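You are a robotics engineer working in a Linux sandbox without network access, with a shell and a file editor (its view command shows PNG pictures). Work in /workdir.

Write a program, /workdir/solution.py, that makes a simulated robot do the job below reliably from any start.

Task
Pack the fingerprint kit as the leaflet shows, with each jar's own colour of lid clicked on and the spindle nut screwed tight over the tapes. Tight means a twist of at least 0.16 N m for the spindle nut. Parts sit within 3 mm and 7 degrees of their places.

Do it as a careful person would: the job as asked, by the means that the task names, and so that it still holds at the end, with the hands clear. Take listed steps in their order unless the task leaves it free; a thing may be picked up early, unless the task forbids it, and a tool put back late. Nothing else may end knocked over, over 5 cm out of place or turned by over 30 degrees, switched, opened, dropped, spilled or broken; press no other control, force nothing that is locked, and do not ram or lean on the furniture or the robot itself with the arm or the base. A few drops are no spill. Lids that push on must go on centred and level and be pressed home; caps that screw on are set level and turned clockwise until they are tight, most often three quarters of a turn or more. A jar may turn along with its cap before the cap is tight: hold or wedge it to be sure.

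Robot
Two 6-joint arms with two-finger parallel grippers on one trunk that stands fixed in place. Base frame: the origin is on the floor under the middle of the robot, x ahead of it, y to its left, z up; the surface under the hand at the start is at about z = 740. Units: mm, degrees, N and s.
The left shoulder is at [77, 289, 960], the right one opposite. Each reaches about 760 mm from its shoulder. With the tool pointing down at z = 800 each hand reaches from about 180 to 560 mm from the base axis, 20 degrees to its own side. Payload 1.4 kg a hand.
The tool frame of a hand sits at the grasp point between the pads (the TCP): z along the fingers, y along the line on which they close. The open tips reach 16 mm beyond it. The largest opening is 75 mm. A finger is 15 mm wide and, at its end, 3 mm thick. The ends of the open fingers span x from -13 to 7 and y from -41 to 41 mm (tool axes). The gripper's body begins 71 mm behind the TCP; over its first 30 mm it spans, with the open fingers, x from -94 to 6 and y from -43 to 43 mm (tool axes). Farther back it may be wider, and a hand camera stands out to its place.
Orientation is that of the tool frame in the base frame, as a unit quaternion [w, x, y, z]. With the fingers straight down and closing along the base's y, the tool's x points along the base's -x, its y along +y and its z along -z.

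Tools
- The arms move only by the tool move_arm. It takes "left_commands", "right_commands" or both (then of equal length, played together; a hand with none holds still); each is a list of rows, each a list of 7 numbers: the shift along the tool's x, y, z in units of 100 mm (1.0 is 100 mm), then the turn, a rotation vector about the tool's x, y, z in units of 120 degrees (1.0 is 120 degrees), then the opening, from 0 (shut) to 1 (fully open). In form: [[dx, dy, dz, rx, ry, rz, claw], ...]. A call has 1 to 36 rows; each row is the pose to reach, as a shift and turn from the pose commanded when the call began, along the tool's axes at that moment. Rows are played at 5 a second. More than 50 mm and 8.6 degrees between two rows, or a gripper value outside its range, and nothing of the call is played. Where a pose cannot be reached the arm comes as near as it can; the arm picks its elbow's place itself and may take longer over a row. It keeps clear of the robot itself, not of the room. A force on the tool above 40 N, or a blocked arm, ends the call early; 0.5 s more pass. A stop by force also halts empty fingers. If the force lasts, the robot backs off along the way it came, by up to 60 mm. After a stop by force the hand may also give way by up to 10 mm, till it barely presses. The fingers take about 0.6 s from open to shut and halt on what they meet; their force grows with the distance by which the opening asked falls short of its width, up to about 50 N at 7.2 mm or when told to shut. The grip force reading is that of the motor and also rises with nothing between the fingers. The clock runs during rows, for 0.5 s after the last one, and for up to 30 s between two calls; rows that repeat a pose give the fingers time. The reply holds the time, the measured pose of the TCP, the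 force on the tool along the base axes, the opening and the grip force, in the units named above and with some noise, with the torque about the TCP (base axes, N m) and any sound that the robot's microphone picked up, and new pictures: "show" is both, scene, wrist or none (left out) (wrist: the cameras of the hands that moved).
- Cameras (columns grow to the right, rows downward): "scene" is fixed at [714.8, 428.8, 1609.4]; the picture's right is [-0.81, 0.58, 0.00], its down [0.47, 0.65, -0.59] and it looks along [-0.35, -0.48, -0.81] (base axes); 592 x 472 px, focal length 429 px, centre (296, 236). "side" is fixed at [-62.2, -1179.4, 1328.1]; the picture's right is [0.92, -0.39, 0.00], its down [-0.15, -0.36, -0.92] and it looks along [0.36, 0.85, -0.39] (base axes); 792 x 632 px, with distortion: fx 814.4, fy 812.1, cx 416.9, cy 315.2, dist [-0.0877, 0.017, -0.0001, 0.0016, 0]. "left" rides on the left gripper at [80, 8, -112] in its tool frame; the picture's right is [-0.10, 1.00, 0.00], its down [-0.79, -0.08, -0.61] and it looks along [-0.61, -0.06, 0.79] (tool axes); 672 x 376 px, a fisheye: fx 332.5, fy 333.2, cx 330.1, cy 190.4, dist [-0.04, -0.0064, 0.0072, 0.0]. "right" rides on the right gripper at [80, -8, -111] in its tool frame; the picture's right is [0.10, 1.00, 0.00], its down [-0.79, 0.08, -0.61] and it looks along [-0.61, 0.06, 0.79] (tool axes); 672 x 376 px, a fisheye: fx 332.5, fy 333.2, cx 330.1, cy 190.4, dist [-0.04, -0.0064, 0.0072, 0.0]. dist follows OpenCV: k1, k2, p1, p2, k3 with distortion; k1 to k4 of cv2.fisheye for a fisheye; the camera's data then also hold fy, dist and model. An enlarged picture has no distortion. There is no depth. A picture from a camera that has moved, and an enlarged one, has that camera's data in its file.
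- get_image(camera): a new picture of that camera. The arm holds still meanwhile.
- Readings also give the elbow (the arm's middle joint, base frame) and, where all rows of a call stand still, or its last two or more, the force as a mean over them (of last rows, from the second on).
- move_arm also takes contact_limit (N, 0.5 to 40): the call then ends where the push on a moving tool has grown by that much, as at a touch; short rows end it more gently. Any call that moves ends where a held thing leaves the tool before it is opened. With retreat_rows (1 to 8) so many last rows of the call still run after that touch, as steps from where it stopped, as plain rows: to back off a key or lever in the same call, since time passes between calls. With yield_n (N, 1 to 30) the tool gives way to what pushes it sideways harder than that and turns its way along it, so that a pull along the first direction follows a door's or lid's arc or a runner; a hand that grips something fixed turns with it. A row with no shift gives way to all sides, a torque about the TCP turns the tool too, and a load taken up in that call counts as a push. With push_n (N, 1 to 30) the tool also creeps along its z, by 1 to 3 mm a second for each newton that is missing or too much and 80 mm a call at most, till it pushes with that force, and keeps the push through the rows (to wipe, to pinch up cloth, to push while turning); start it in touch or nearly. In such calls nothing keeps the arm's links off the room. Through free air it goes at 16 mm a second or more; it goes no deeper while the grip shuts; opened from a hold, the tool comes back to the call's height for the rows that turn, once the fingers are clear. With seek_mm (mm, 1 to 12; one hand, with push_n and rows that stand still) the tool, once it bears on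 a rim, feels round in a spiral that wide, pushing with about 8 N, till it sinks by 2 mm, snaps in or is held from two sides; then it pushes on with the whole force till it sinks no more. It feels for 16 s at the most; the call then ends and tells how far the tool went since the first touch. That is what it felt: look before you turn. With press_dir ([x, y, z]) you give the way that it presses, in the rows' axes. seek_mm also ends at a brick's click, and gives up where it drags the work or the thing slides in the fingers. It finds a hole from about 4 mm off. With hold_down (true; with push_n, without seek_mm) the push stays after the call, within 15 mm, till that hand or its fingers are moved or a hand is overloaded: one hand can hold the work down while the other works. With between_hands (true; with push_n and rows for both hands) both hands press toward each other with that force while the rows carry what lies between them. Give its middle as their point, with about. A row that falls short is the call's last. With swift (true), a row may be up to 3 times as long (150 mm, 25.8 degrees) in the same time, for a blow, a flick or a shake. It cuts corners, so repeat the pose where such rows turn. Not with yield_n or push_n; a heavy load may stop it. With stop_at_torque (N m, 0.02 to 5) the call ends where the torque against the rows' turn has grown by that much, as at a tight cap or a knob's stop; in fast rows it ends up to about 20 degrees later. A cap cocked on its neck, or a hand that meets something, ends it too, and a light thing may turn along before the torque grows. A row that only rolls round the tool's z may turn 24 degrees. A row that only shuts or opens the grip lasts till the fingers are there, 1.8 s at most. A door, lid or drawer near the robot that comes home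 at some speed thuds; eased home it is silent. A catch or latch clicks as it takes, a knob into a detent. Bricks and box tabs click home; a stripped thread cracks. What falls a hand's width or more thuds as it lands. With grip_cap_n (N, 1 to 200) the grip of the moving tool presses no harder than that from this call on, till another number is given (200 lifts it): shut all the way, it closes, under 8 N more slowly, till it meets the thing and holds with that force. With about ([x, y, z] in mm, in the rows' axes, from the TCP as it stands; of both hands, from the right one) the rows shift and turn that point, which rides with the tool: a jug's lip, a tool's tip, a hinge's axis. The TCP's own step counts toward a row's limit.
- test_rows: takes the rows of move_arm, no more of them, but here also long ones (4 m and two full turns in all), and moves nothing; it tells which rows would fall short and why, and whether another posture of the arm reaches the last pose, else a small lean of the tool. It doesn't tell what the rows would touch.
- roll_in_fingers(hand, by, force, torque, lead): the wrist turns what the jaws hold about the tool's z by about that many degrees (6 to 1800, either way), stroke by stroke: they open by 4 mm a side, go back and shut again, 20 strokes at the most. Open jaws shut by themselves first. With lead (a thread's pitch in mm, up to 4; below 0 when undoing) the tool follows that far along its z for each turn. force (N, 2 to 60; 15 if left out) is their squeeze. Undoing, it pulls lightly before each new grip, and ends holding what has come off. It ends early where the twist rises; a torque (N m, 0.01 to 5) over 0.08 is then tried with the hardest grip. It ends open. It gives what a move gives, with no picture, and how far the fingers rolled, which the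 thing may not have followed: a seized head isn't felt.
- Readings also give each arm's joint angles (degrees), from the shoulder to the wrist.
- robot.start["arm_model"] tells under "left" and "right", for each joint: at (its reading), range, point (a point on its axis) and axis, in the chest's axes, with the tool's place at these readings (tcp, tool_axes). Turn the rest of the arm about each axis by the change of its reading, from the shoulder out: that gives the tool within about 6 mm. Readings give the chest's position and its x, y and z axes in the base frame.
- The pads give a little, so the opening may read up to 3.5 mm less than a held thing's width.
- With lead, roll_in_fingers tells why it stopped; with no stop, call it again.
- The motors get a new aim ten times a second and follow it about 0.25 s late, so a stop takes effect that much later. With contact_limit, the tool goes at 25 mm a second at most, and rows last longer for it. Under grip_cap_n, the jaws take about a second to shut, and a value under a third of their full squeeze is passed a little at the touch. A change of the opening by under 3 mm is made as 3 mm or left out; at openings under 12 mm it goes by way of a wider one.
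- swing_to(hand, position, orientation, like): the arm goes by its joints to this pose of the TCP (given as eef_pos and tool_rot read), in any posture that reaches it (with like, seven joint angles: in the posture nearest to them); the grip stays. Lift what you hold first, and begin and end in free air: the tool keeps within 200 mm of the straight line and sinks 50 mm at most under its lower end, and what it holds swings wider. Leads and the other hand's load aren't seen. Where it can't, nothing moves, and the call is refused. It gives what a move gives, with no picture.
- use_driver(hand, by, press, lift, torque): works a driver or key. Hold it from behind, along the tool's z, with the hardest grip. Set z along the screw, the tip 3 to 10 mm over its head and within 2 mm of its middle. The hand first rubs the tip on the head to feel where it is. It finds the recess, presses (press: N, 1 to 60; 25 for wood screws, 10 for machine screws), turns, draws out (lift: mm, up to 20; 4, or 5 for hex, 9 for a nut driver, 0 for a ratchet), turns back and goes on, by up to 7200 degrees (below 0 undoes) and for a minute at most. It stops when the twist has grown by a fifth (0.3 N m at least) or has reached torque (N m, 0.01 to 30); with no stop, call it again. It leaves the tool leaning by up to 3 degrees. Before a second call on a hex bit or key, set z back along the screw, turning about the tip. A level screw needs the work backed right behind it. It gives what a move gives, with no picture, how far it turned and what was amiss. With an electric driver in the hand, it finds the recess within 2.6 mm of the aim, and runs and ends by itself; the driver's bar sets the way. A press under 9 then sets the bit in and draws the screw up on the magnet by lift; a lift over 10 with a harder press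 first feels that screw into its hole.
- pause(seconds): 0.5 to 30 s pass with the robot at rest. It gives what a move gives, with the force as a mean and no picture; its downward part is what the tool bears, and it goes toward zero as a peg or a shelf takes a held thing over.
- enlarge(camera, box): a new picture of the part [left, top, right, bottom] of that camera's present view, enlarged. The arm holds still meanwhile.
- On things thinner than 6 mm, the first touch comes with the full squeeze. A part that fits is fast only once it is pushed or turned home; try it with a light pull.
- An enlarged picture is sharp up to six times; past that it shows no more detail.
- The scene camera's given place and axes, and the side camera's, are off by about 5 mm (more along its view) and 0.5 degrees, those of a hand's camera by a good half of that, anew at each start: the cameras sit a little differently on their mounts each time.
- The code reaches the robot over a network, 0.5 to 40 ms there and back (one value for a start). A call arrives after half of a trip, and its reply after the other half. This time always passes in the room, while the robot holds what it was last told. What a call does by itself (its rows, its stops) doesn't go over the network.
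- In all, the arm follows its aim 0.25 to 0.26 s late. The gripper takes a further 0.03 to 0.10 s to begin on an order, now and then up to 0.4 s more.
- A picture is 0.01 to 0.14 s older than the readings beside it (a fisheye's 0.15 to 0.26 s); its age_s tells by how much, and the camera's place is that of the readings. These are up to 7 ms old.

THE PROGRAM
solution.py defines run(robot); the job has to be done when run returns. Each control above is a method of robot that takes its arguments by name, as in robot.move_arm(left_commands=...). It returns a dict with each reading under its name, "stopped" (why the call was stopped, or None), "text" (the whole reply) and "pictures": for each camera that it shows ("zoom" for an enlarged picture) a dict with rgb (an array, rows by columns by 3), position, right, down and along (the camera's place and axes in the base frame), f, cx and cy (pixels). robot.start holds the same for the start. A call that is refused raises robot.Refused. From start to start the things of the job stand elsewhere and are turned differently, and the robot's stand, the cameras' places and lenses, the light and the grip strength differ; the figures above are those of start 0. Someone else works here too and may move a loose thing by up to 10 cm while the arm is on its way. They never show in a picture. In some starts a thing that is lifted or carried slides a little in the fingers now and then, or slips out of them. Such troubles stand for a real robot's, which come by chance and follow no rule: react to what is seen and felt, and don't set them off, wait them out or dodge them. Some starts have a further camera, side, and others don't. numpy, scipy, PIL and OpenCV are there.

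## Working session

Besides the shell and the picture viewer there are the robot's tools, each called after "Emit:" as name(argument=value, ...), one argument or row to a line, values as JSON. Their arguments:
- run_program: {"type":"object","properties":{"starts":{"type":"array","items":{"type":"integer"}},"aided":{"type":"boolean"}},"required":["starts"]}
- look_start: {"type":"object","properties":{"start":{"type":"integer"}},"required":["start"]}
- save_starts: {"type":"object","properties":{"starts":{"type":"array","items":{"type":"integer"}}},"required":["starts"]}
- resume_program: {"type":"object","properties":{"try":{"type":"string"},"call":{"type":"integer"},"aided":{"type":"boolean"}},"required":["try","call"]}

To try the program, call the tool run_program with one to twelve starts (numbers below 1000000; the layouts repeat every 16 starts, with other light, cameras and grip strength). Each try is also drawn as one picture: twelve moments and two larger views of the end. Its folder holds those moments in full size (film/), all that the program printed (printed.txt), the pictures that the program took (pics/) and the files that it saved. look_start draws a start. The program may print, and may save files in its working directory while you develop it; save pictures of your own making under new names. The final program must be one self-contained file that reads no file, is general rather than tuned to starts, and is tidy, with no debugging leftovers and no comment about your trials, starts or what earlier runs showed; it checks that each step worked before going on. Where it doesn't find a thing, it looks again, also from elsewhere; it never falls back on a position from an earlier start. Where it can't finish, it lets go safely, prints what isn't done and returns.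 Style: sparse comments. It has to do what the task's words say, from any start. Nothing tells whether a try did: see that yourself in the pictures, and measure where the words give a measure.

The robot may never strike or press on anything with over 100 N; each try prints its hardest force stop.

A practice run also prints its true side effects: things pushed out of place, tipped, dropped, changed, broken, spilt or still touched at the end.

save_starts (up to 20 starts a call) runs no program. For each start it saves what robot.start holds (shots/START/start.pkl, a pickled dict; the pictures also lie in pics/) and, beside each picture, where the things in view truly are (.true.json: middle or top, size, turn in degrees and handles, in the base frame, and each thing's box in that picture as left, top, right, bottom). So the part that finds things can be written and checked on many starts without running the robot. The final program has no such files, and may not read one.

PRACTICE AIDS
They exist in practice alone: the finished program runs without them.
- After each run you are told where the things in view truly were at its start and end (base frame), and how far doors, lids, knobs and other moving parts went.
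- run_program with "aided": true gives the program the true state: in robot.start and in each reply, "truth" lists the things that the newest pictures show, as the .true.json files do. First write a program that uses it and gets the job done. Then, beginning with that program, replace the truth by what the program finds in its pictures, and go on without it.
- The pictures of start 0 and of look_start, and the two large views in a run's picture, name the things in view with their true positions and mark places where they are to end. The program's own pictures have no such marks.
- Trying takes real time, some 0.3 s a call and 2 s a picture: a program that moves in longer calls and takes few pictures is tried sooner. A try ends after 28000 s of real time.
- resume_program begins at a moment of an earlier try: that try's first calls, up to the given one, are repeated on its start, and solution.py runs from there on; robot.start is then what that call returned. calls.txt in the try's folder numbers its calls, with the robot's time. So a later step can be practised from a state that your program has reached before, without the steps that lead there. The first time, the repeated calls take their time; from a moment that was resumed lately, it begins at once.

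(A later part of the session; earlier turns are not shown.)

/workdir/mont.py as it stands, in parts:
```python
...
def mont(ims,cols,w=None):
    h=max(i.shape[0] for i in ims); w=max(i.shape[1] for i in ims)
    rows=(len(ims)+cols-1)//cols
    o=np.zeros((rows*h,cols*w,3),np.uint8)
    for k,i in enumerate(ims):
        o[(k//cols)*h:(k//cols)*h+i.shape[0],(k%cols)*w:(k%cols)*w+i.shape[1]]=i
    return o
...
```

```bash
cd /workdir && cat cadfit.py && cat exp.py && cat mont.py && ls runs runs/006_start6 runs/003_start0/pics shots/0 shots/0/pics
```

```text
from cam import *
import glob
from scipy.optimize import least_squares
G0=dict(b0=-140,b1=-98,b2=-56,xt=-5,xl=53,yb=42,yw=-40,w0=-125,w1=-60,w2=5,s0=66,s1=104,s2=142,ys=-40,rb=6.75,rt=12.75,rl=19.75,ro=27.0,sw=8.8,sl=28.78,rw=22.8)
def model(g):
    P=[];N=[];K=[]
    def circ(x,y,r,n,k):
        a=np.arange(n)*2*np.pi/n;u=np.c_[np.cos(a),np.sin(a),0*a];P.append([x,y,0]+r*u);N.append(-u);K.extend([k]*n)
    def rect(x,y,a,b,na,nb,sg,k):
        for s in (1,-1):
            t=(np.arange(nb)+.5)/nb*2-1;P.append(np.c_[0*t+x+s*a,y+t*(b-1.5),0*t]);N.append(np.tile([s*sg,0,0],(nb,1)))
            t=(np.arange(na)+.5)/na*2-1;P.append(np.c_[x+t*(a-1.5),0*t+y+s*b,0*t]);N.append(np.tile([0,s*sg,0],(na,1)))
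        K.extend([k]*(2*na+2*nb))
    for i in range(3):
        circ(g[f'b{i}'],g['yb'],g['rb'],16,0);circ(g[f'w{i}'],g['yw'],g['ro'],40,0 if i==0 else 1);rect(g[f's{i}'],g['ys'],g['sw'],g['sl'],5,14,-1,0)
    circ(g['w1'],g['yw'],g['rw'],30,0)
    circ(g['xt'],g['yb'],g['rt'],24,0);circ(g['xl'],g['yb'],g['rl'],32,0);rect(0,0,170,80,60,30,1,1)
    return np.vstack(P),np.vstack(N).astype(float),np.array(K)
def prep(c,sig=.7): return cv2.GaussianBlur((c.rgb.astype(np.float32)/100)**1.8,(0,0),sig)
def normals(c,X,Nw,Tw):
    uv=c.px(X);t=c.px(X+Tw*.1)-uv;n=np.c_[-t[:,1],t[:,0]];n/=np.linalg.norm(n,axis=1,keepdims=True)+1e-12
    n*=np.sign(((c.px(X+Nw*.1)-uv)*n).sum(1))[:,None];return uv,n
def search(im,uv,n,L,dark):
    s=np.arange(-L-1,L+1.01,.5);g=(uv[:,None]+n[:,None]*s[None,:,None]).astype(np.float32)
    p=cv2.remap(im,g[...,0],g[...,1],cv2.INTER_LINEAR,borderMode=cv2.BORDER_REPLICATE)
    d=p[:,2:]-p[:,:-2];m=np.linalg.norm(d,axis=2);m=np.where(dark[:,None],np.maximum(-d.sum(2),0)/1.73,m);s=s[1:-1]
    pk=(m[:,1:-1]>=m[:,2:])&(m[:,1:-1]>m[:,:-2]);sc=np.where(pk,m[:,1:-1],0)*np.exp(-.5*(s[1:-1]/L)**2)
    j=sc.argmax(1)+1;i=np.arange(len(j));a,b,e=m[i,j-1],m[i,j],m[i,j+1]
    return s[j]+.25*(a-e)/np.minimum(a-2*b+e,-1e-9),np.where(sc.max(1)>0,b,0)
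def mv(T,x): return T@pose(rv(x[3:]),x[:3])
def track(c,T,g=G0,Ls=(8,5,3,2,2),coarse=0):
    P,N,K=model(g);im=prep(c);Tg=np.cross(N,[0,0,1.])
    if coarse:
        b=cv2.GaussianBlur(np.log(c.rgb.astype(np.float32)+12),(0,0),2.5).sum(2);gx=cv2.Sobel(b,cv2.CV_32F,1,0)/8;gy=cv2.Sobel(b,cv2.CV_32F,0,1)/8
        mg=np.hypot(gx,gy)+.1;gx/=mg;gy/=mg;best=(-1e9,None);k=K==0
        for ro in np.radians(np.arange(-6,7,2)):
          for dz in (-10,0,10):
            T1=c.T@pose(rv([0,0,ro]),[0,0,dz])@inv(c.T)@T
            uv,n=normals(c,P[k]@T1[:3,:3].T+T1[:3,3],N[k]@T1[:3,:3].T,Tg[k]@T1[:3,:3].T)
            sh=np.stack(np.meshgrid(*[np.arange(-coarse,coarse+1,2.)]*2),-1).reshape(-1,1,2);q=(uv+sh).astype(np.float32)
            sc=-(cv2.remap(gx,q[...,0],q[...,1],0)*n[:,0]+cv2.remap(gy,q[...,0],q[...,1],0)*n[:,1]).sum(1)
            if sc.max()>best[0]: d=sh[sc.argmax(),0]/c.f;best=(sc.max(),c.T@pose(rv([-d[1],d[0],0]),[0,0,0])@inv(c.T)@T1)
        T=best[1]
    for L in Ls:
        uv,n=normals(c,P@T[:3,:3].T+T[:3,3],N@T[:3,:3].T,Tg@T[:3,:3].T)
        d,m=search(im,uv,n,L,K==0);v=(m>.03)&(uv>4).all(1)&(uv<[c.w-4,c.h-4]).all(1)
        tgt=uv+n*d[:,None]
        f=lambda x,T=T:(lambda X:((c.px(P[v]@X[:3,:3].T+X[:3,3])-tgt[v])*n[v]).sum(1))(mv(T,x))
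        r=least_squares(f,np.zeros(6),loss='cauchy',f_scale=L/6,x_scale=[1,1,1,.01,.01,.01]);T=mv(T,r.x)
    good=np.where(v)[0][np.abs(r.fun)<1]
    return T,good,tgt,n,np.median(np.abs(r.fun))
if __name__=='__main__':
    views=[]
    W=pose(rz(-90),[356,-18,770])
    for f in sorted(glob.glob('runs/005_start9/pics/*_right.png'))[1:10]: views.append((f,W,30))
    W=pose(rz(5),[383,-36,770])
    for f in ['runs/003_start0/pics/007_zoom.png','runs/003_start0/pics/008_zoom.png']: views.append((f,W,40))
    D=[]
    for f,W,co in views:
        c=Cam(loadpic(f));T,good,tgt,n,e=track(c,W,coarse=co);D.append([c,T,good,tgt,n]);print(f,len(good),round(e,2),(inv(W)@T)[:3,3],np.degrees(logR((inv(W)@T)[:3,:3])))
    g=dict(G0);ks=list(g)
    for it in range(2):
        def f(x):
            P=model(dict(zip(ks,x)))[0];o=[]
            for i,(c,T,good,tgt,n) in enumerate(D):
                X=mv(T,x[len(ks)+6*i:][:6]);o.append(((c.px(P[good]@X[:3,:3].T+X[:3,3])-tgt[good])*n[good]).sum(1))
            return np.concatenate(o)
        r=least_squares(f,np.r_[[g[k] for k in ks],np.zeros(6*len(D))],loss='soft_l1',f_scale=.3,x_scale='jac');g=dict(zip(ks,r.x))
        print({k:round(float(v),2) for k,v in g.items()},np.median(np.abs(r.fun)))
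        for d in D: d[1:]=track(d[0],d[1],g,(2,2))[:4]
from cam import *
#MAIN
def run(robot):
    b=Bot(robot);t=robot.start['truth'][0];W=pose(rz(t['yaw']),[*t['centre'][:2],770]);rng=np.random.default_rng(1)
    t0=time.time()
    park={h:tool([230,500*SIDE[h],1000],50*SIDE[h],0) for h in SIDE}
    for h in SIDE: b.go(h,park[h])
    for h in SIDE:
        n=0
        while n<26:
            P=W[:3,:3]@[rng.uniform(-130,130),rng.uniform(-40,40),0]+W[:3,3]
            d=P[:2]-[60,300*SIDE[h]];az=np.degrees(np.arctan2(d[1],d[0]))
            pi=rng.uniform(-10,35);hd=az+rng.uniform(-60,60)
            T=tool(P+[0,0,rng.uniform(125,160)],hd,pi);T[:3,3]-=rz(hd)@[max(pi,0)*2.5,0,0]
            q=ik(h,T)
            if not ok(q,6) or q[2]<28 or T[1,3]*SIDE[h]<-160 or np.hypot(*(T[:2,3]-[60,300*SIDE[h]]))<280: continue
            if (T@[-95,0,-60,1])[0]>690: continue
            n+=1
            Tm=T.copy();Tm[:3,3]+=rng.uniform(-8,8,3)
            b.go(h,Tm,T,step=45,ang=8,hold=4,show='wrist')
        for cl in (1,.75,.5,.25,0):
            b.go(h,T,claw=cl,hold=6,show='wrist')
            b.call('enlarge',camera=h,box=[196,100,466,251])
        b.go(h,tool(T[:3,3]*[1,1,0]+[0,0,980],hd,10),park[h],claw=1,step=49,ang=8.4) if len(b.rows(h,[tool(T[:3,3]*[1,1,0]+[0,0,980],hd,10),park[h]],49,8.4))<37 else b.go(h,park[h],claw=1)
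    print('rt',time.time()-t0)
    b.save()
import cv2,numpy as np,sys,pickle
def mont(ims,cols,w=None):
    h=max(i.shape[0] for i in ims); w=max(i.shape[1] for i in ims)
    rows=(len(ims)+cols-1)//cols
    o=np.zeros((rows*h,cols*w,3),np.uint8)
    for k,i in enumerate(ims):
        o[(k//cols)*h:(k//cols)*h+i.shape[0],(k%cols)*w:(k%cols)*w+i.shape[1]]=i
    return o
if __name__=='__main__':
  for g in range(4):
    ims=[]
    for s in range(g*4,g*4+4):
        st=pickle.load(open(f'shots/{s}/start.pkl','rb'))
        im=st['pictures']['scene']['rgb'][:,:,::-1].copy()
        cv2.putText(im,str(s),(10,30),0,1,(0,255,255),2)
        ims.append(im)
        print(s,list(st['pictures']),st['pictures']['scene']['position'],st['pictures']['scene']['rgb'].shape,st['pictures']['scene']['f'],st['pictures']['scene'].get('model'),st['left_eef_pos'],st['right_eef_pos'],st['chest position'])
    cv2.imwrite(f'v/scene{g}.png',mont(ims,2))
runs:
002_start1
003_start0
005_start9
006_start6
007_start2
007_start5
007_start9

runs/003_start0/pics:
000_left.json
000_left.png
000_right.json
000_right.png
000_scene.json
000_scene.png
000_side.json
000_side.png
001_zoom.json
001_zoom.png
002_zoom.json
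002_zoom.png
003_zoom.json
003_zoom.png
004_zoom.json
004_zoom.png
005_zoom.json
005_zoom.png
006_zoom.json
006_zoom.png
007_zoom.json
007_zoom.png
008_zoom.json
008_zoom.png
009_zoom.json
009_zoom.png
010_zoom.json
010_zoom.png

runs/006_start6:
c00.pkl
c00.png
c01.pkl
c01.png
c02.pkl
c02.png
c03.pkl
c03.png
c10.pkl
c10.png
c11.pkl
c11.png
c12.pkl
c12.png
c13.pkl
c13.png
c20.pkl
c20.png
c22.pkl
c22.png
c23.pkl
c23.png
calls.txt
film
film.png
h1.pkl
h1.png
h10.pkl
h10.png
h11.pkl
h11.png
h12.pkl
h12.png
h15.pkl
h15.png
h2.pkl
h2.png
h3.pkl
h3.png
h4.pkl
h4.png
h5.pkl
h5.png
h6.pkl
h6.png
h7.pkl
h7.png
h9.pkl
h9.png
hand_left_scene.pkl
hand_left_scene.png
hand_left_side.pkl
hand_left_side.png
hand_right_scene.pkl
hand_right_scene.png
hand_right_side.pkl
hand_right_side.png
log.pkl
pics
printed.txt
solution.py
z0_side.pkl
z0_side.png
z10_side.pkl
z10_side.png
z11_side.pkl
z11_side.png
z12_side.pkl
z12_side.png
z13_side.pkl
z13_side.png
z14_side.pkl
z14_side.png
z15_side.pkl
z15_side.png
z1_side.pkl
z1_side.png
z2_side.pkl
z2_side.png
z3_side.pkl
z3_side.png
z4_side.pkl
z4_side.png
z5_side.pkl
z5_side.png
z6_side.pkl
z6_side.png
z7_side.pkl
z7_side.png
z8_side.pkl
z8_side.png
z9_side.pkl
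z9_side.png

shots/0:
pics
start.pkl

shots/0/pics:
000_left.json
000_left.png
000_left.true.json
000_right.json
000_right.png
000_right.true.json
000_scene.json
000_scene.png
000_scene.true.json
000_side.json
000_side.png
000_side.true.json
```

View /workdir/start0/pics/000_scene.png

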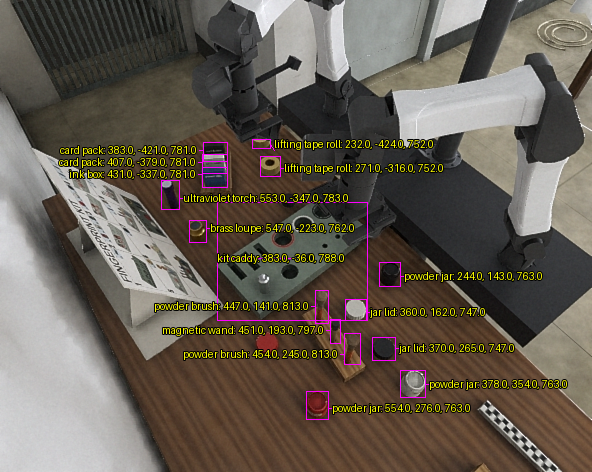

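View /workdir/start0/pics/000_side.png

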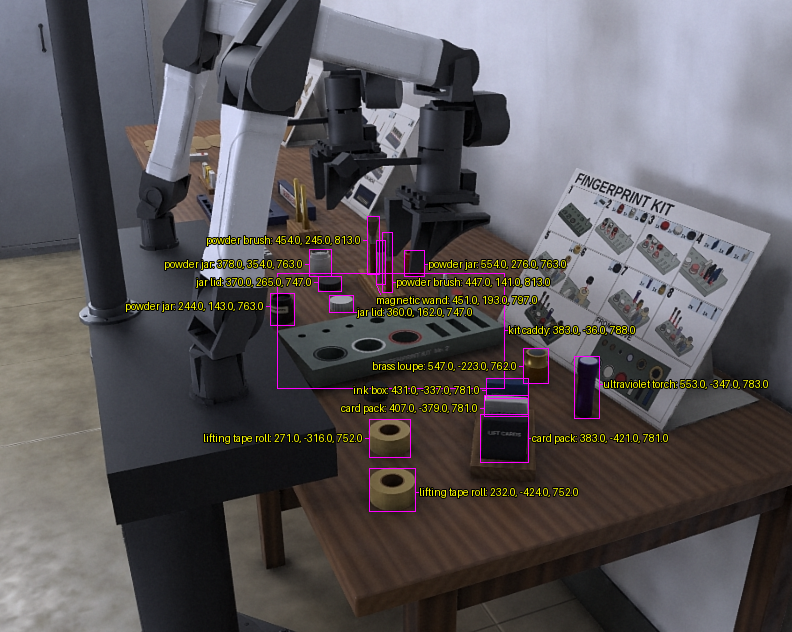

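```bash
cd /workdir && ls v | head -100; cat shots/0/pics/000_side.true.json | head -c 3500; python3 -c "
import cv2,glob
from mont import mont
fs=sorted(glob.glob('runs/006_start6/z*_side.png'),key=lambda f:int(f.split('/z')[1].split('_')[0]))
ims=[cv2.resize(cv2.imread(f),(400,320)) for f in fs]
print([cv2.imread(f).shape for f in fs])
cv2.imwrite('v/zs.png',mont(ims,4))
fs=sorted(glob.glob('runs/006_start6/h[0-9]*.png'),key=lambda f:int(f.split('/h')[1].split('.')[0]))
ims=[cv2.imread(f) for f in fs]
print(fs,[i.shape for i in ims])
cv2.imwrite('v/hs.png',mont(ims,3))
"
```

```text
a.png
b.png
scene0.png
scene1.png
scene2.png
scene3.png
{"time_s": 0.0, "things": [{"name": "kit caddy", "centre": [383.0, -36.0, 788.0], "size": [340.0, 160.0, 96.0], "yaw": 5.0, "tilt": 0, "foot_top_z": [740.0, 836.0], "box": [277, 273, 504, 388]}, {"name": "powder jar", "centre": [244.0, 143.0, 763.0], "size": [42.0, 42.0, 46.0], "yaw": -52.0, "tilt": 0, "foot_top_z": [740.0, 786.0], "box": [270, 293, 294, 325]}, {"name": "powder jar", "centre": [378.0, 354.0, 763.0], "size": [42.0, 42.0, 46.0], "yaw": -165.0, "tilt": 0, "foot_top_z": [740.0, 786.0], "box": [309, 249, 331, 276]}, {"name": "powder jar", "centre": [554.0, 276.0, 763.0], "size": [42.0, 42.0, 46.0], "yaw": 99.0, "tilt": 0, "foot_top_z": [740.0, 786.0], "box": [404, 250, 424, 276]}, {"name": "powder brush", "centre": [454.0, 245.0, 813.0], "size": [24.0, 24.0, 134.0], "yaw": -94.0, "tilt": 0, "foot_top_z": [746.0, 880.0], "box": [367, 216, 379, 274]}, {"name": "powder brush", "centre": [447.0, 141.0, 813.0], "size": [24.0, 24.0, 134.0], "yaw": -94.0, "tilt": 0, "foot_top_z": [746.0, 880.0], "box": [382, 232, 392, 292]}, {"name": "magnetic wand", "centre": [451.0, 193.0, 797.0], "size": [16.0, 16.0, 102.0], "yaw": -94.0, "tilt":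 0, "foot_top_z": [746.0, 848.0], "box": [376, 240, 385, 284]}, {"name": "card pack", "centre": [407.0, -379.0, 781.0], "size": [16.0, 56.0, 66.0], "yaw": -120.0, "tilt": 0, "foot_top_z": [748.0, 814.0], "box": [484, 395, 528, 416]}, {"name": "card pack", "centre": [383.0, -421.0, 781.0], "size": [16.0, 56.0, 66.0], "yaw": -120.0, "tilt": 0, "foot_top_z": [748.0, 814.0], "box": [480, 414, 528, 462]}, {"name": "ink box", "centre": [431.0, -337.0, 781.0], "size": [16.0, 56.0, 66.0], "yaw": -120.0, "tilt": 0, "foot_top_z": [748.0, 814.0], "box": [486, 378, 528, 398]}, {"name": "ultraviolet torch", "centre": [553.0, -347.0, 783.0], "size": [29.0, 29.0, 86.0], "yaw": 137.0, "tilt": 0, "foot_top_z": [740.0, 826.0], "box": [574, 356, 599, 418]}, {"name": "brass loupe", "centre": [547.0, -223.0, 762.0], "size": [38.0, 38.0, 44.0], "yaw": -136.0, "tilt": 0, "foot_top_z": [740.0, 784.0], "box": [523, 348, 548, 383]}, {"name": "lifting tape roll", "centre": [271.0, -316.0, 752.0], "size": [54.0, 54.0, 24.0], "yaw": 0.0, "tilt": 0, "foot_top_z": [740.0, 764.0], "box": [369, 419, 410, 457]}, {"name": "lifting tape roll", "centre": [232.0, -424.0, 752.0], "size": [54.0, 54.0, 24.0], "yaw": -110.0, "tilt": 0, "foot_top_z": [740.0, 764.0], "box": [369, 468, 415, 511]}, {"name": "jar lid", "centre": [370.0, 265.0, 747.0], "size": [44.0, 44.0, 15.0], "yaw": 87.0, "tilt": 0, "foot_top_z": [740.0, 755.0], "box": [318, 276, 341, 291]}, {"name": "jar lid", "centre": [360.0, 162.0, 747.0], "size": [44.0, 44.0, 15.0], "yaw": -32.0, "tilt": 0, "foot_top_z": [740.0, 755.0], "box": [329, 295, 353, 312]}]}[(632, 792, 3), (632, 792, 3), (632, 792, 3), (632, 792, 3), (632, 792, 3), (632, 792, 3), (632, 792, 3), (632, 792, 3), (632, 792, 3), (632, 792, 3), (632, 792, 3), (632, 792, 3), (632, 792, 3),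 (632, 792, 3), (632, 792, 3), (632, 792, 3)]
['runs/006_start6/h1.png', 'runs/006_start6/h2.png', 'runs/006_start6/h3.png', 'runs/006_start6/h4.png', 'runs/006_start6/h5.png', 'runs/006_start6/h6.png', 'runs/006_start6/h7.png', 'runs/006_start6/h9.png', 'runs/006_start6/h10.png', 'runs/006_start6/h11.png', 'runs/006_start6/h12.png', 'runs/006_start6/h15.png'] [(672, 672, 3), (672, 672, 3), (672, 672, 3), (672, 672, 3), (672, 672, 3), (672, 672, 3), (672, 672, 3), (672, 672, 3), (672, 672, 3), (672, 672, 3), (672, 672, 3), (672, 672, 3)]
```

View /workdir/v/zs.png

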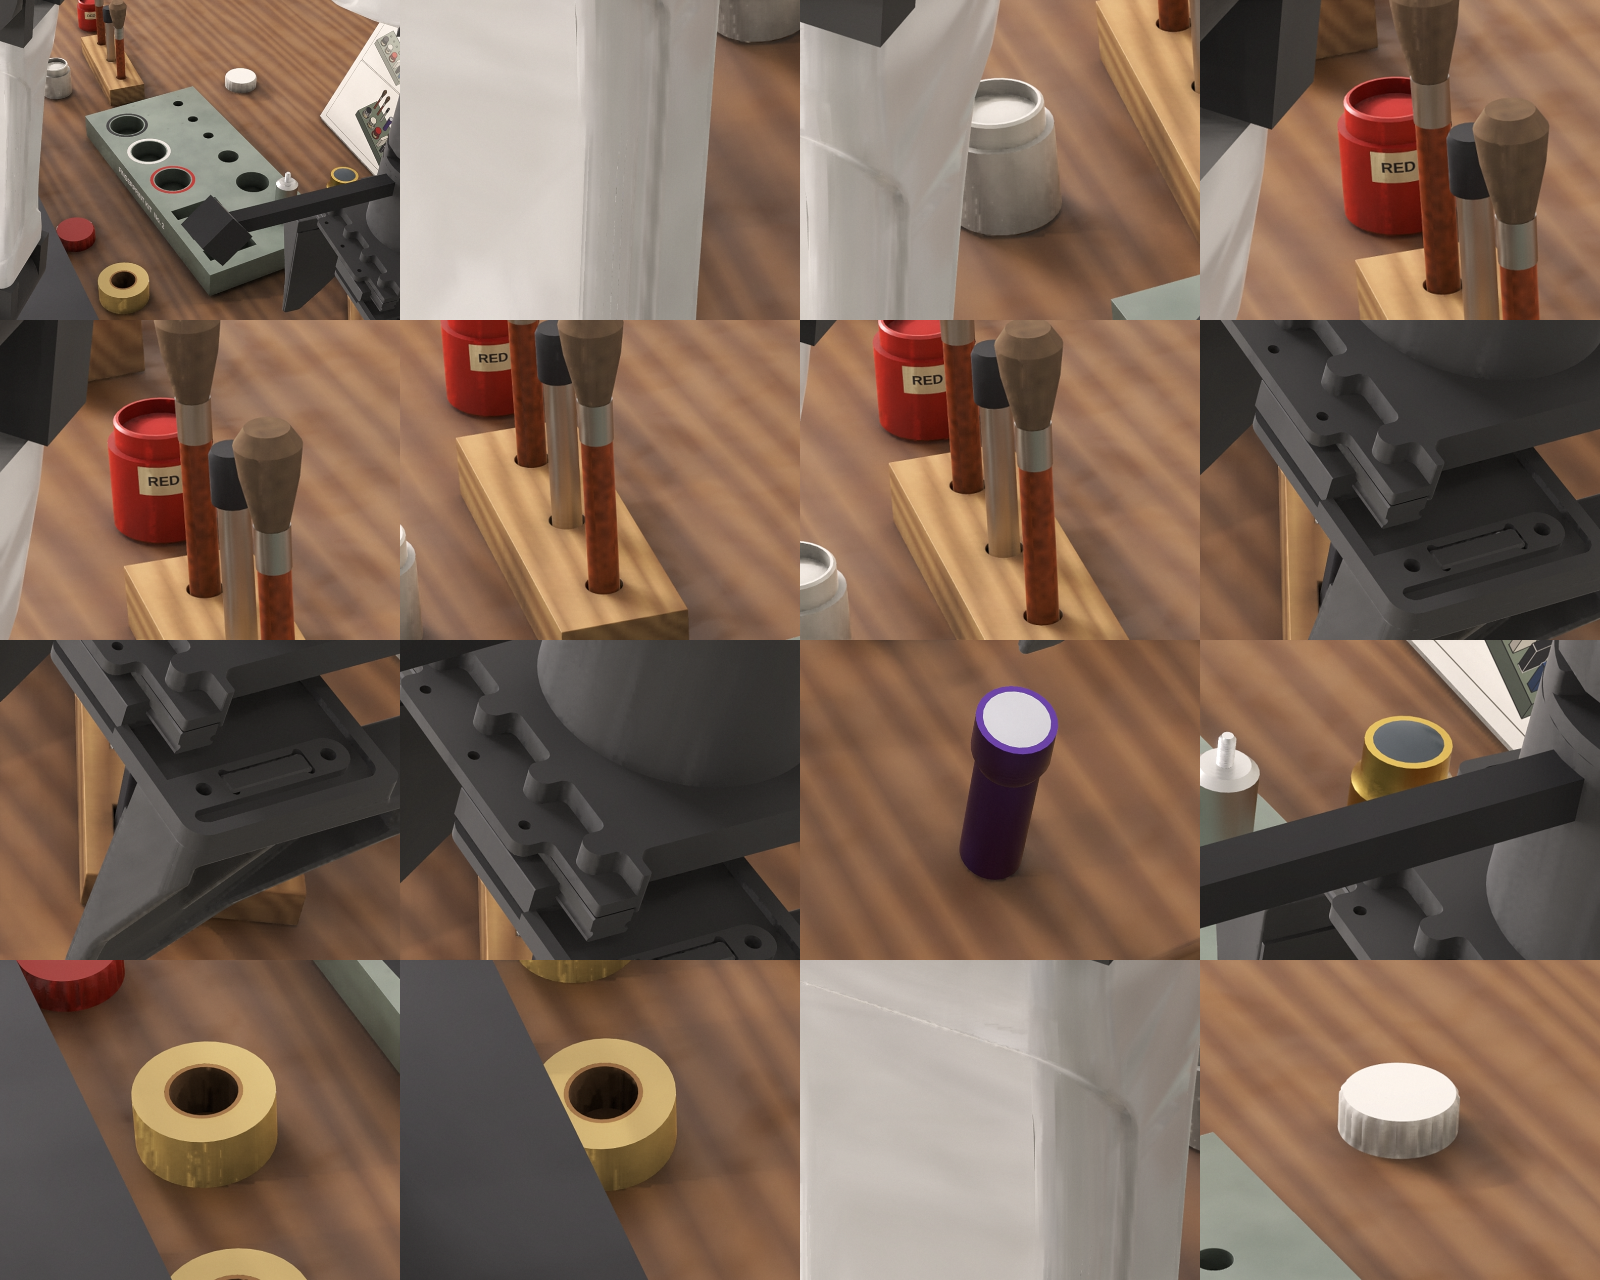

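View /workdir/v/hs.png

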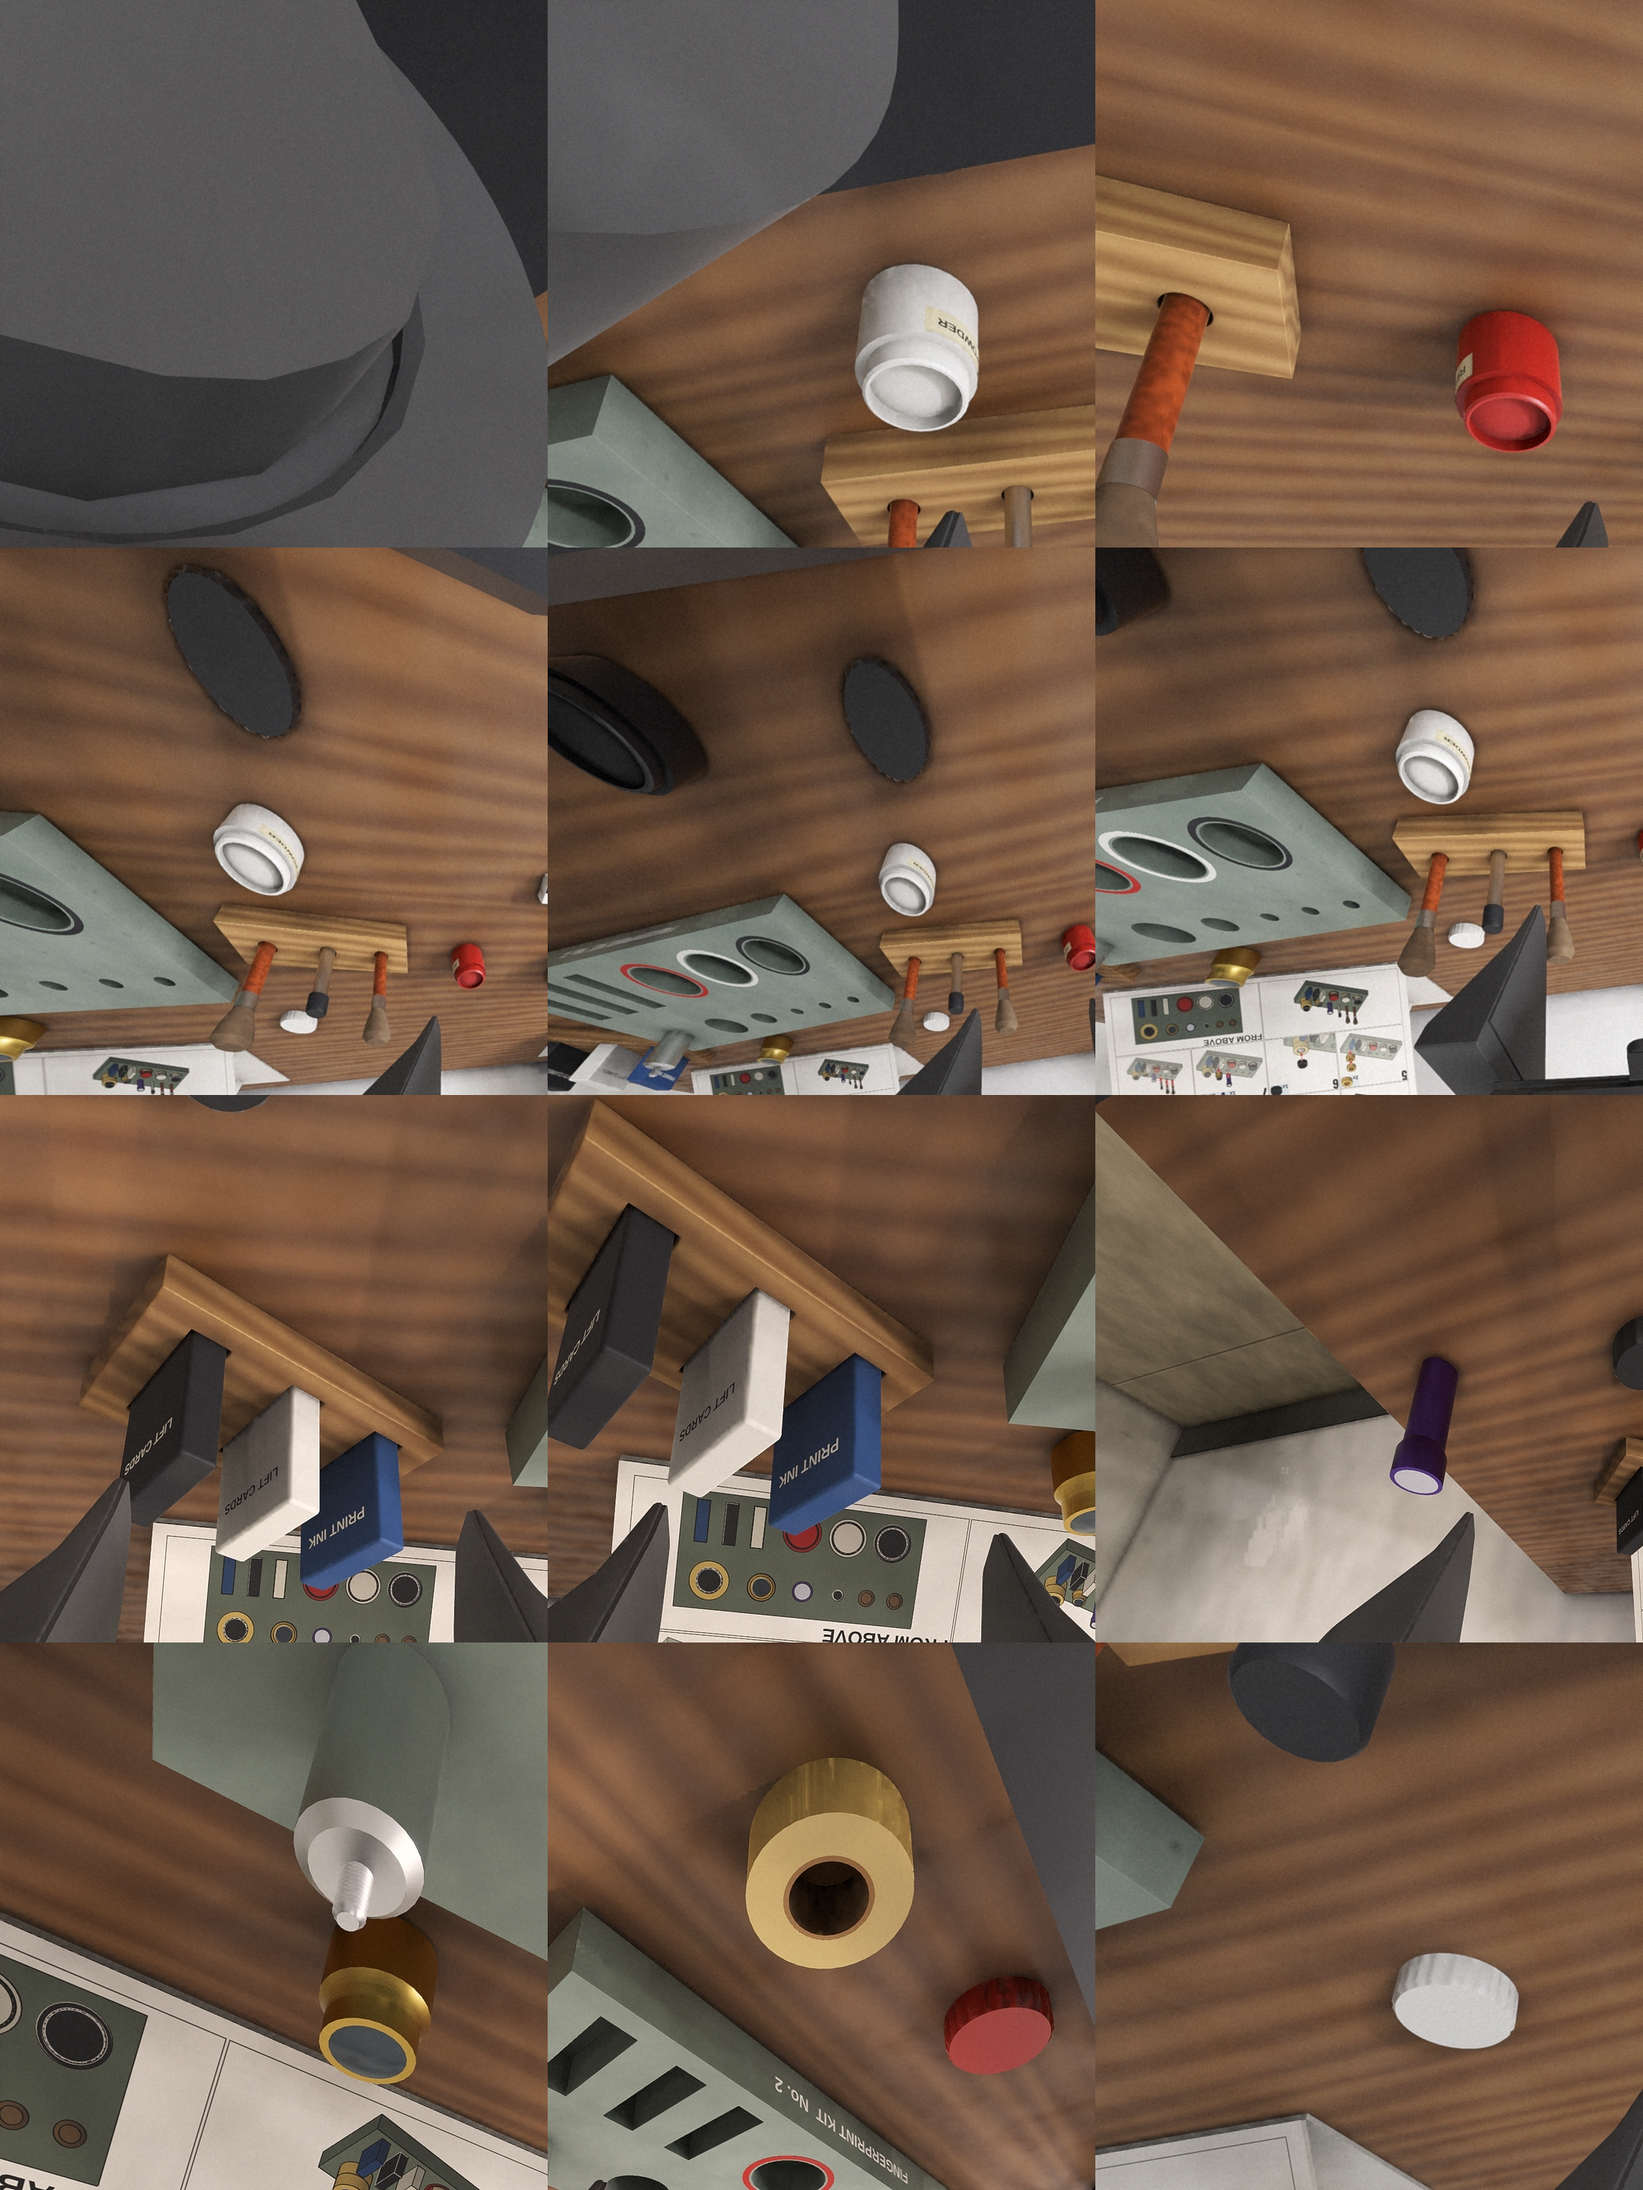

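```bash
cd /workdir && python3 -c "
import cv2,glob
from mont import mont
fs=sorted(glob.glob('runs/003_start0/pics/*zoom.png'))
ims=[cv2.imread(f) for f in fs]
print([i.shape for i in ims])
cv2.imwrite('v/a.png',mont(ims[:6],3))
ims=[cv2.imread('runs/006_start6/hand_%s.png'%k) for k in ('left_scene','left_side','right_scene','right_side')]
cv2.imwrite('v/b.png',mont(ims,2))
"; cat an5.py; cat fing3.py
```

```text
[(632, 792, 3), (632, 792, 3), (632, 792, 3), (632, 792, 3), (632, 792, 3), (632, 792, 3), (632, 792, 3), (472, 592, 3), (472, 592, 3), (632, 792, 3)]
from cadfit import *
import sys
out=pickle.load(open('cal1.pkl','rb'))
def grav(h,q):
    T,P,A=fk(h,q,True)
    pts=[(P[1]+P[2])/2,(P[2]+P[3])/2,P[3],P[4],(T@[-44,0,-100,1])[:3]];m=[1.2,1,.4,.4,.9];fr=[1,2,3,4,5]
    return np.array([sum(mm*9.81*np.cross(p-P[j],[0,0,-1])@A[j] for p,mm,f in zip(pts,m,fr) if f>=j)/1000 for j in range(6)])
def tw(p,at):
    return np.block([[np.eye(3),np.cross(np.eye(3),at-p).T/57.3],[np.zeros((3,3)),np.eye(3)]])
def feats(d,use):
    q=np.radians(d['q']);F=[(np.ones(6),4)]
    if 'b' in use: F+=[(d['dir'],.3)]
    if 'g' in use: F+=[(d['g'],1)]
    if 's' in use: F+=[(q-np.radians([0,30,90,60,90,0]),2)]
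    if '1' in use: F+=[(np.sin(q),2),(np.cos(q),2)]
    if '2' in use: F+=[(np.sin(2*q),1),(np.cos(2*q),1)]
    if '4' in use: F+=[(np.sin(4*q),.5),(np.cos(4*q),.5)]
    return F
def fit(run,h,use,show=False):
    D=out[run,h][1];W=out[run,'left'][0];n=len(feats(D[0],use));x=np.zeros(6*n+18)
    pr=np.r_[np.repeat([s for _,s in feats(D[0],use)],6),3,3,3,.3,.3,.3,.5,.5,3,.01,.01,.5,np.array([5,5,5,1,1,1])*(1 if 'B' in use else 1e-3)]
    B=np.array([60,300*SIDE[h],920.])
    for it in range(4):
        A=[];r=[]
        for d in D:
            F=np.array([f for f,_ in feats(d,use)]);q=d['q']+(F*x[:6*n].reshape(n,6)).sum(0)
            T,P,Ax=fk(h,q,True);m,w,bs=x[6*n:].reshape(3,6)
            Bm=pose(np.eye(3),B+bs[:3])@pose(rv(bs[3:]/57.3),[0,0,0])@pose(np.eye(3),-B)
            C=Bm@T@d['mount']@pose(rv(m[3:]/57.3),m[:3]);Wx=pose(rv(w[3:]/57.3)@W[:3,:3],W[:3,3]+w[:3]);O=Wx@inv(d['CT'])
            at=T[:3,3];E=O@inv(C);r.append(np.r_[E[:3,:3]@at+E[:3,3]-at,logR(E[:3,:3])*57.3])
            J=np.r_[np.cross(Ax,at-P).T/57.3,Ax.T]
            A.append(np.hstack([J*f for f in F]+[tw(C[:3,3],at)@np.kron(np.eye(2),C[:3,:3]),-tw(W[:3,3],at),tw(B,at)]))
        wt=np.tile([2,2,2,10,10,10],len(D));A=np.vstack(A)*wt[:,None];rr=np.ravel(r)*wt
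        x+=np.linalg.solve(A.T@A+np.diag(pr**-2.),A.T@rr-x/pr**2)
    if show:
        print(x.reshape(-1,6))
    return np.sqrt((np.array(r)**2).mean(0)),np.array(r)
for (run,h),(W,D) in out.items():
    for d in D: d['g']=grav(h,d['q']);d['dir']=np.clip((d['path'][-1]-d['path'][-2])/.5,-1,1)
if __name__=='__main__':
  for use in ('b','bB','bg','bs','b1','b2','bg1','bg2','bg124B'):
    print(use.ljust(7),' | '.join('%.2f %.2f'%(np.linalg.norm(e[:3]),np.linalg.norm(e[3:])) for e in [fit(run,h,use)[0] for run,h in out]))
  e,r=fit('007_start2','right','bg1',True)
  for d,x in zip(out['007_start2','right'][1],r): print(d['q'].round(),(d['qt']-d['q']).round(1),x)
from cadfit import *
from mont import mont
import scipy.sparse as sp
OUT=np.array([(6.5,2.8,13),(6.5,3.5,5),(6.5,4.8,-3),(7,6.8,-12),(7.5,8.8,-19.5),(8,12.4,-29.5),(8,17,-40),(8,21.5,-49)])
INN=np.array([(-2,0,16.5),(-9,0,13),(-13,0,7),(-20,0,2),(-30,.8,-9),(-44,1.8,-25)])
TIP=np.array([(6,.8,15),(6,2.2,15)])
def fm(x,w):
    G=x.reshape(-1,3);P=[];Tg=[];N=[]
    for s in (1,-1):
        for k,(C,n) in enumerate(((G[:8],[0,1,0]),(G[8:14],[0,-1,0]),(G[14:],[.8,0,.6]))):
            for a,b in zip(C[:-1],C[1:]):
                for t in (.15,.5,.85):
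                    P.append((a+t*(b-a)+[0,w/2,0])*[1,s,1]);Tg.append((b-a)*[1,s,1]/np.linalg.norm(b-a));N.append(np.array(n)*[1,s,1]);
    return np.array(P),np.array(N,float),np.array(Tg)
G=np.vstack([OUT,INN,TIP]).ravel()
KIND=np.tile(np.repeat([0,1,2],[21,15,3]),2)
def meas(c,im,C,G,w,L):
    c.T=C;P,N,Tg=fm(G,w);uv,n=normals(c,P,N,Tg);d,m=search(im,uv,-n,L,np.ones(len(P),bool));v=(m>.02)&(uv>4).all(1)&(uv<[c.w-4,c.h-4]).all(1)
    if w<30: v&=KIND!=1
    return v,uv-n*d[:,None],n
def fitm(views,G,x,Ls):
    for L in Ls:
        ms=[meas(c,im,mv(C,x),G,w,L*c.f[0]/332) for c,im,C,w in views];Ps=[fm(G,w)[0] for c,im,C,w in views]
        def f(x):
            o=[]
            for (c,im,C,w),(v,t,n),P in zip(views,ms,Ps): c.T=mv(C,x);o.append(((c.px(P[v])-t[v])*n[v]).sum(1)*332/c.f[0])
            return np.concatenate(o+[x/[2,2,4,.005,.005,.005]*L/8])
        r=least_squares(f,x,loss='cauchy',f_scale=L/6,x_scale=[1,1,1,.01,.01,.01]);x=r.x
    return x,ms,r.fun
H=[]
for run in ('007_start5','007_start9','007_start2'):
  L=pickle.load(open(f'runs/{run}/log.pkl','rb'))
  for h in SIDE:
    V=[]
    for i in [i for i,l in enumerate(L) if l[0]=='enlarge' and l[1]['camera']==h]:
        r=L[i-1][2];c=Cam(r['pictures'][h]);C=inv(read(r,h))@c.T
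        V.append((c,prep(c),C,r[h+'_gripper_width']));z=Cam(L[i][2]['pictures']['zoom']);V.append((z,prep(z,1),C,r[h+'_gripper_width']))
    H.append(V)
X=[np.zeros(6) for V in H]
for it,Ls in enumerate([(10,6,4,3),(3,2),(2,2),(1.5,)]):
    MS=[]
    for i,V in enumerate(H): X[i],ms,e=fitm(V,G,X[i],Ls);MS.append(ms)
    G1=np.vstack([OUT,INN,TIP]).ravel()
    def f(y):
        o=[];P0=fm(y[:48],0)[0];sg=np.repeat([1,-1],len(P0)//2)
        for i,(V,ms) in enumerate(zip(H,MS)):
            x=y[48+6*i:][:6]
            for (c,im,C,w),(v,t,n) in zip(V,ms): c.T=mv(C,x);P=P0+np.outer(sg,[0,w/2,0]);o.append(((c.px(P[v])-t[v])*n[v]).sum(1)*332/c.f[0])
            o.append(x/[2,2,4,.005,.005,.005]*.3)
        return np.concatenate(o+[(y[:48]-G1)/8])
    r=least_squares(f,np.r_[G,np.ravel(X)],loss='soft_l1',f_scale=.2,x_scale='jac',max_nfev=15);G=r.x[:48];X=list(r.x[48:].reshape(-1,6));print(np.median(np.abs(r.fun)))
print(G.reshape(-1,3));print(np.array(X)*[1,1,1,57,57,57])
A=[]
for f in sorted(glob.glob('shots/*/start.pkl')):
    st=pickle.load(open(f,'rb'))
    for h in SIDE:
        c=Cam(st['pictures'][h]);C=inv(read(st,h))@c.T;x,ms,e=fitm([(c,prep(c),C,st[h+'_gripper_width'])],G,np.zeros(6),(10,6,4,2,2))
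        if (np.abs(e)<.5).sum()>50: A.append(np.r_[mv(C,x)[:3,3]-C[:3,3],x*[1,1,1,57,57,57],mv(C,x)[:3,3]*[1,SIDE[h],1]])
A=np.array(A);print(len(A),A.mean(0),A.std(0));np.save('fingerG.npy',G)
```

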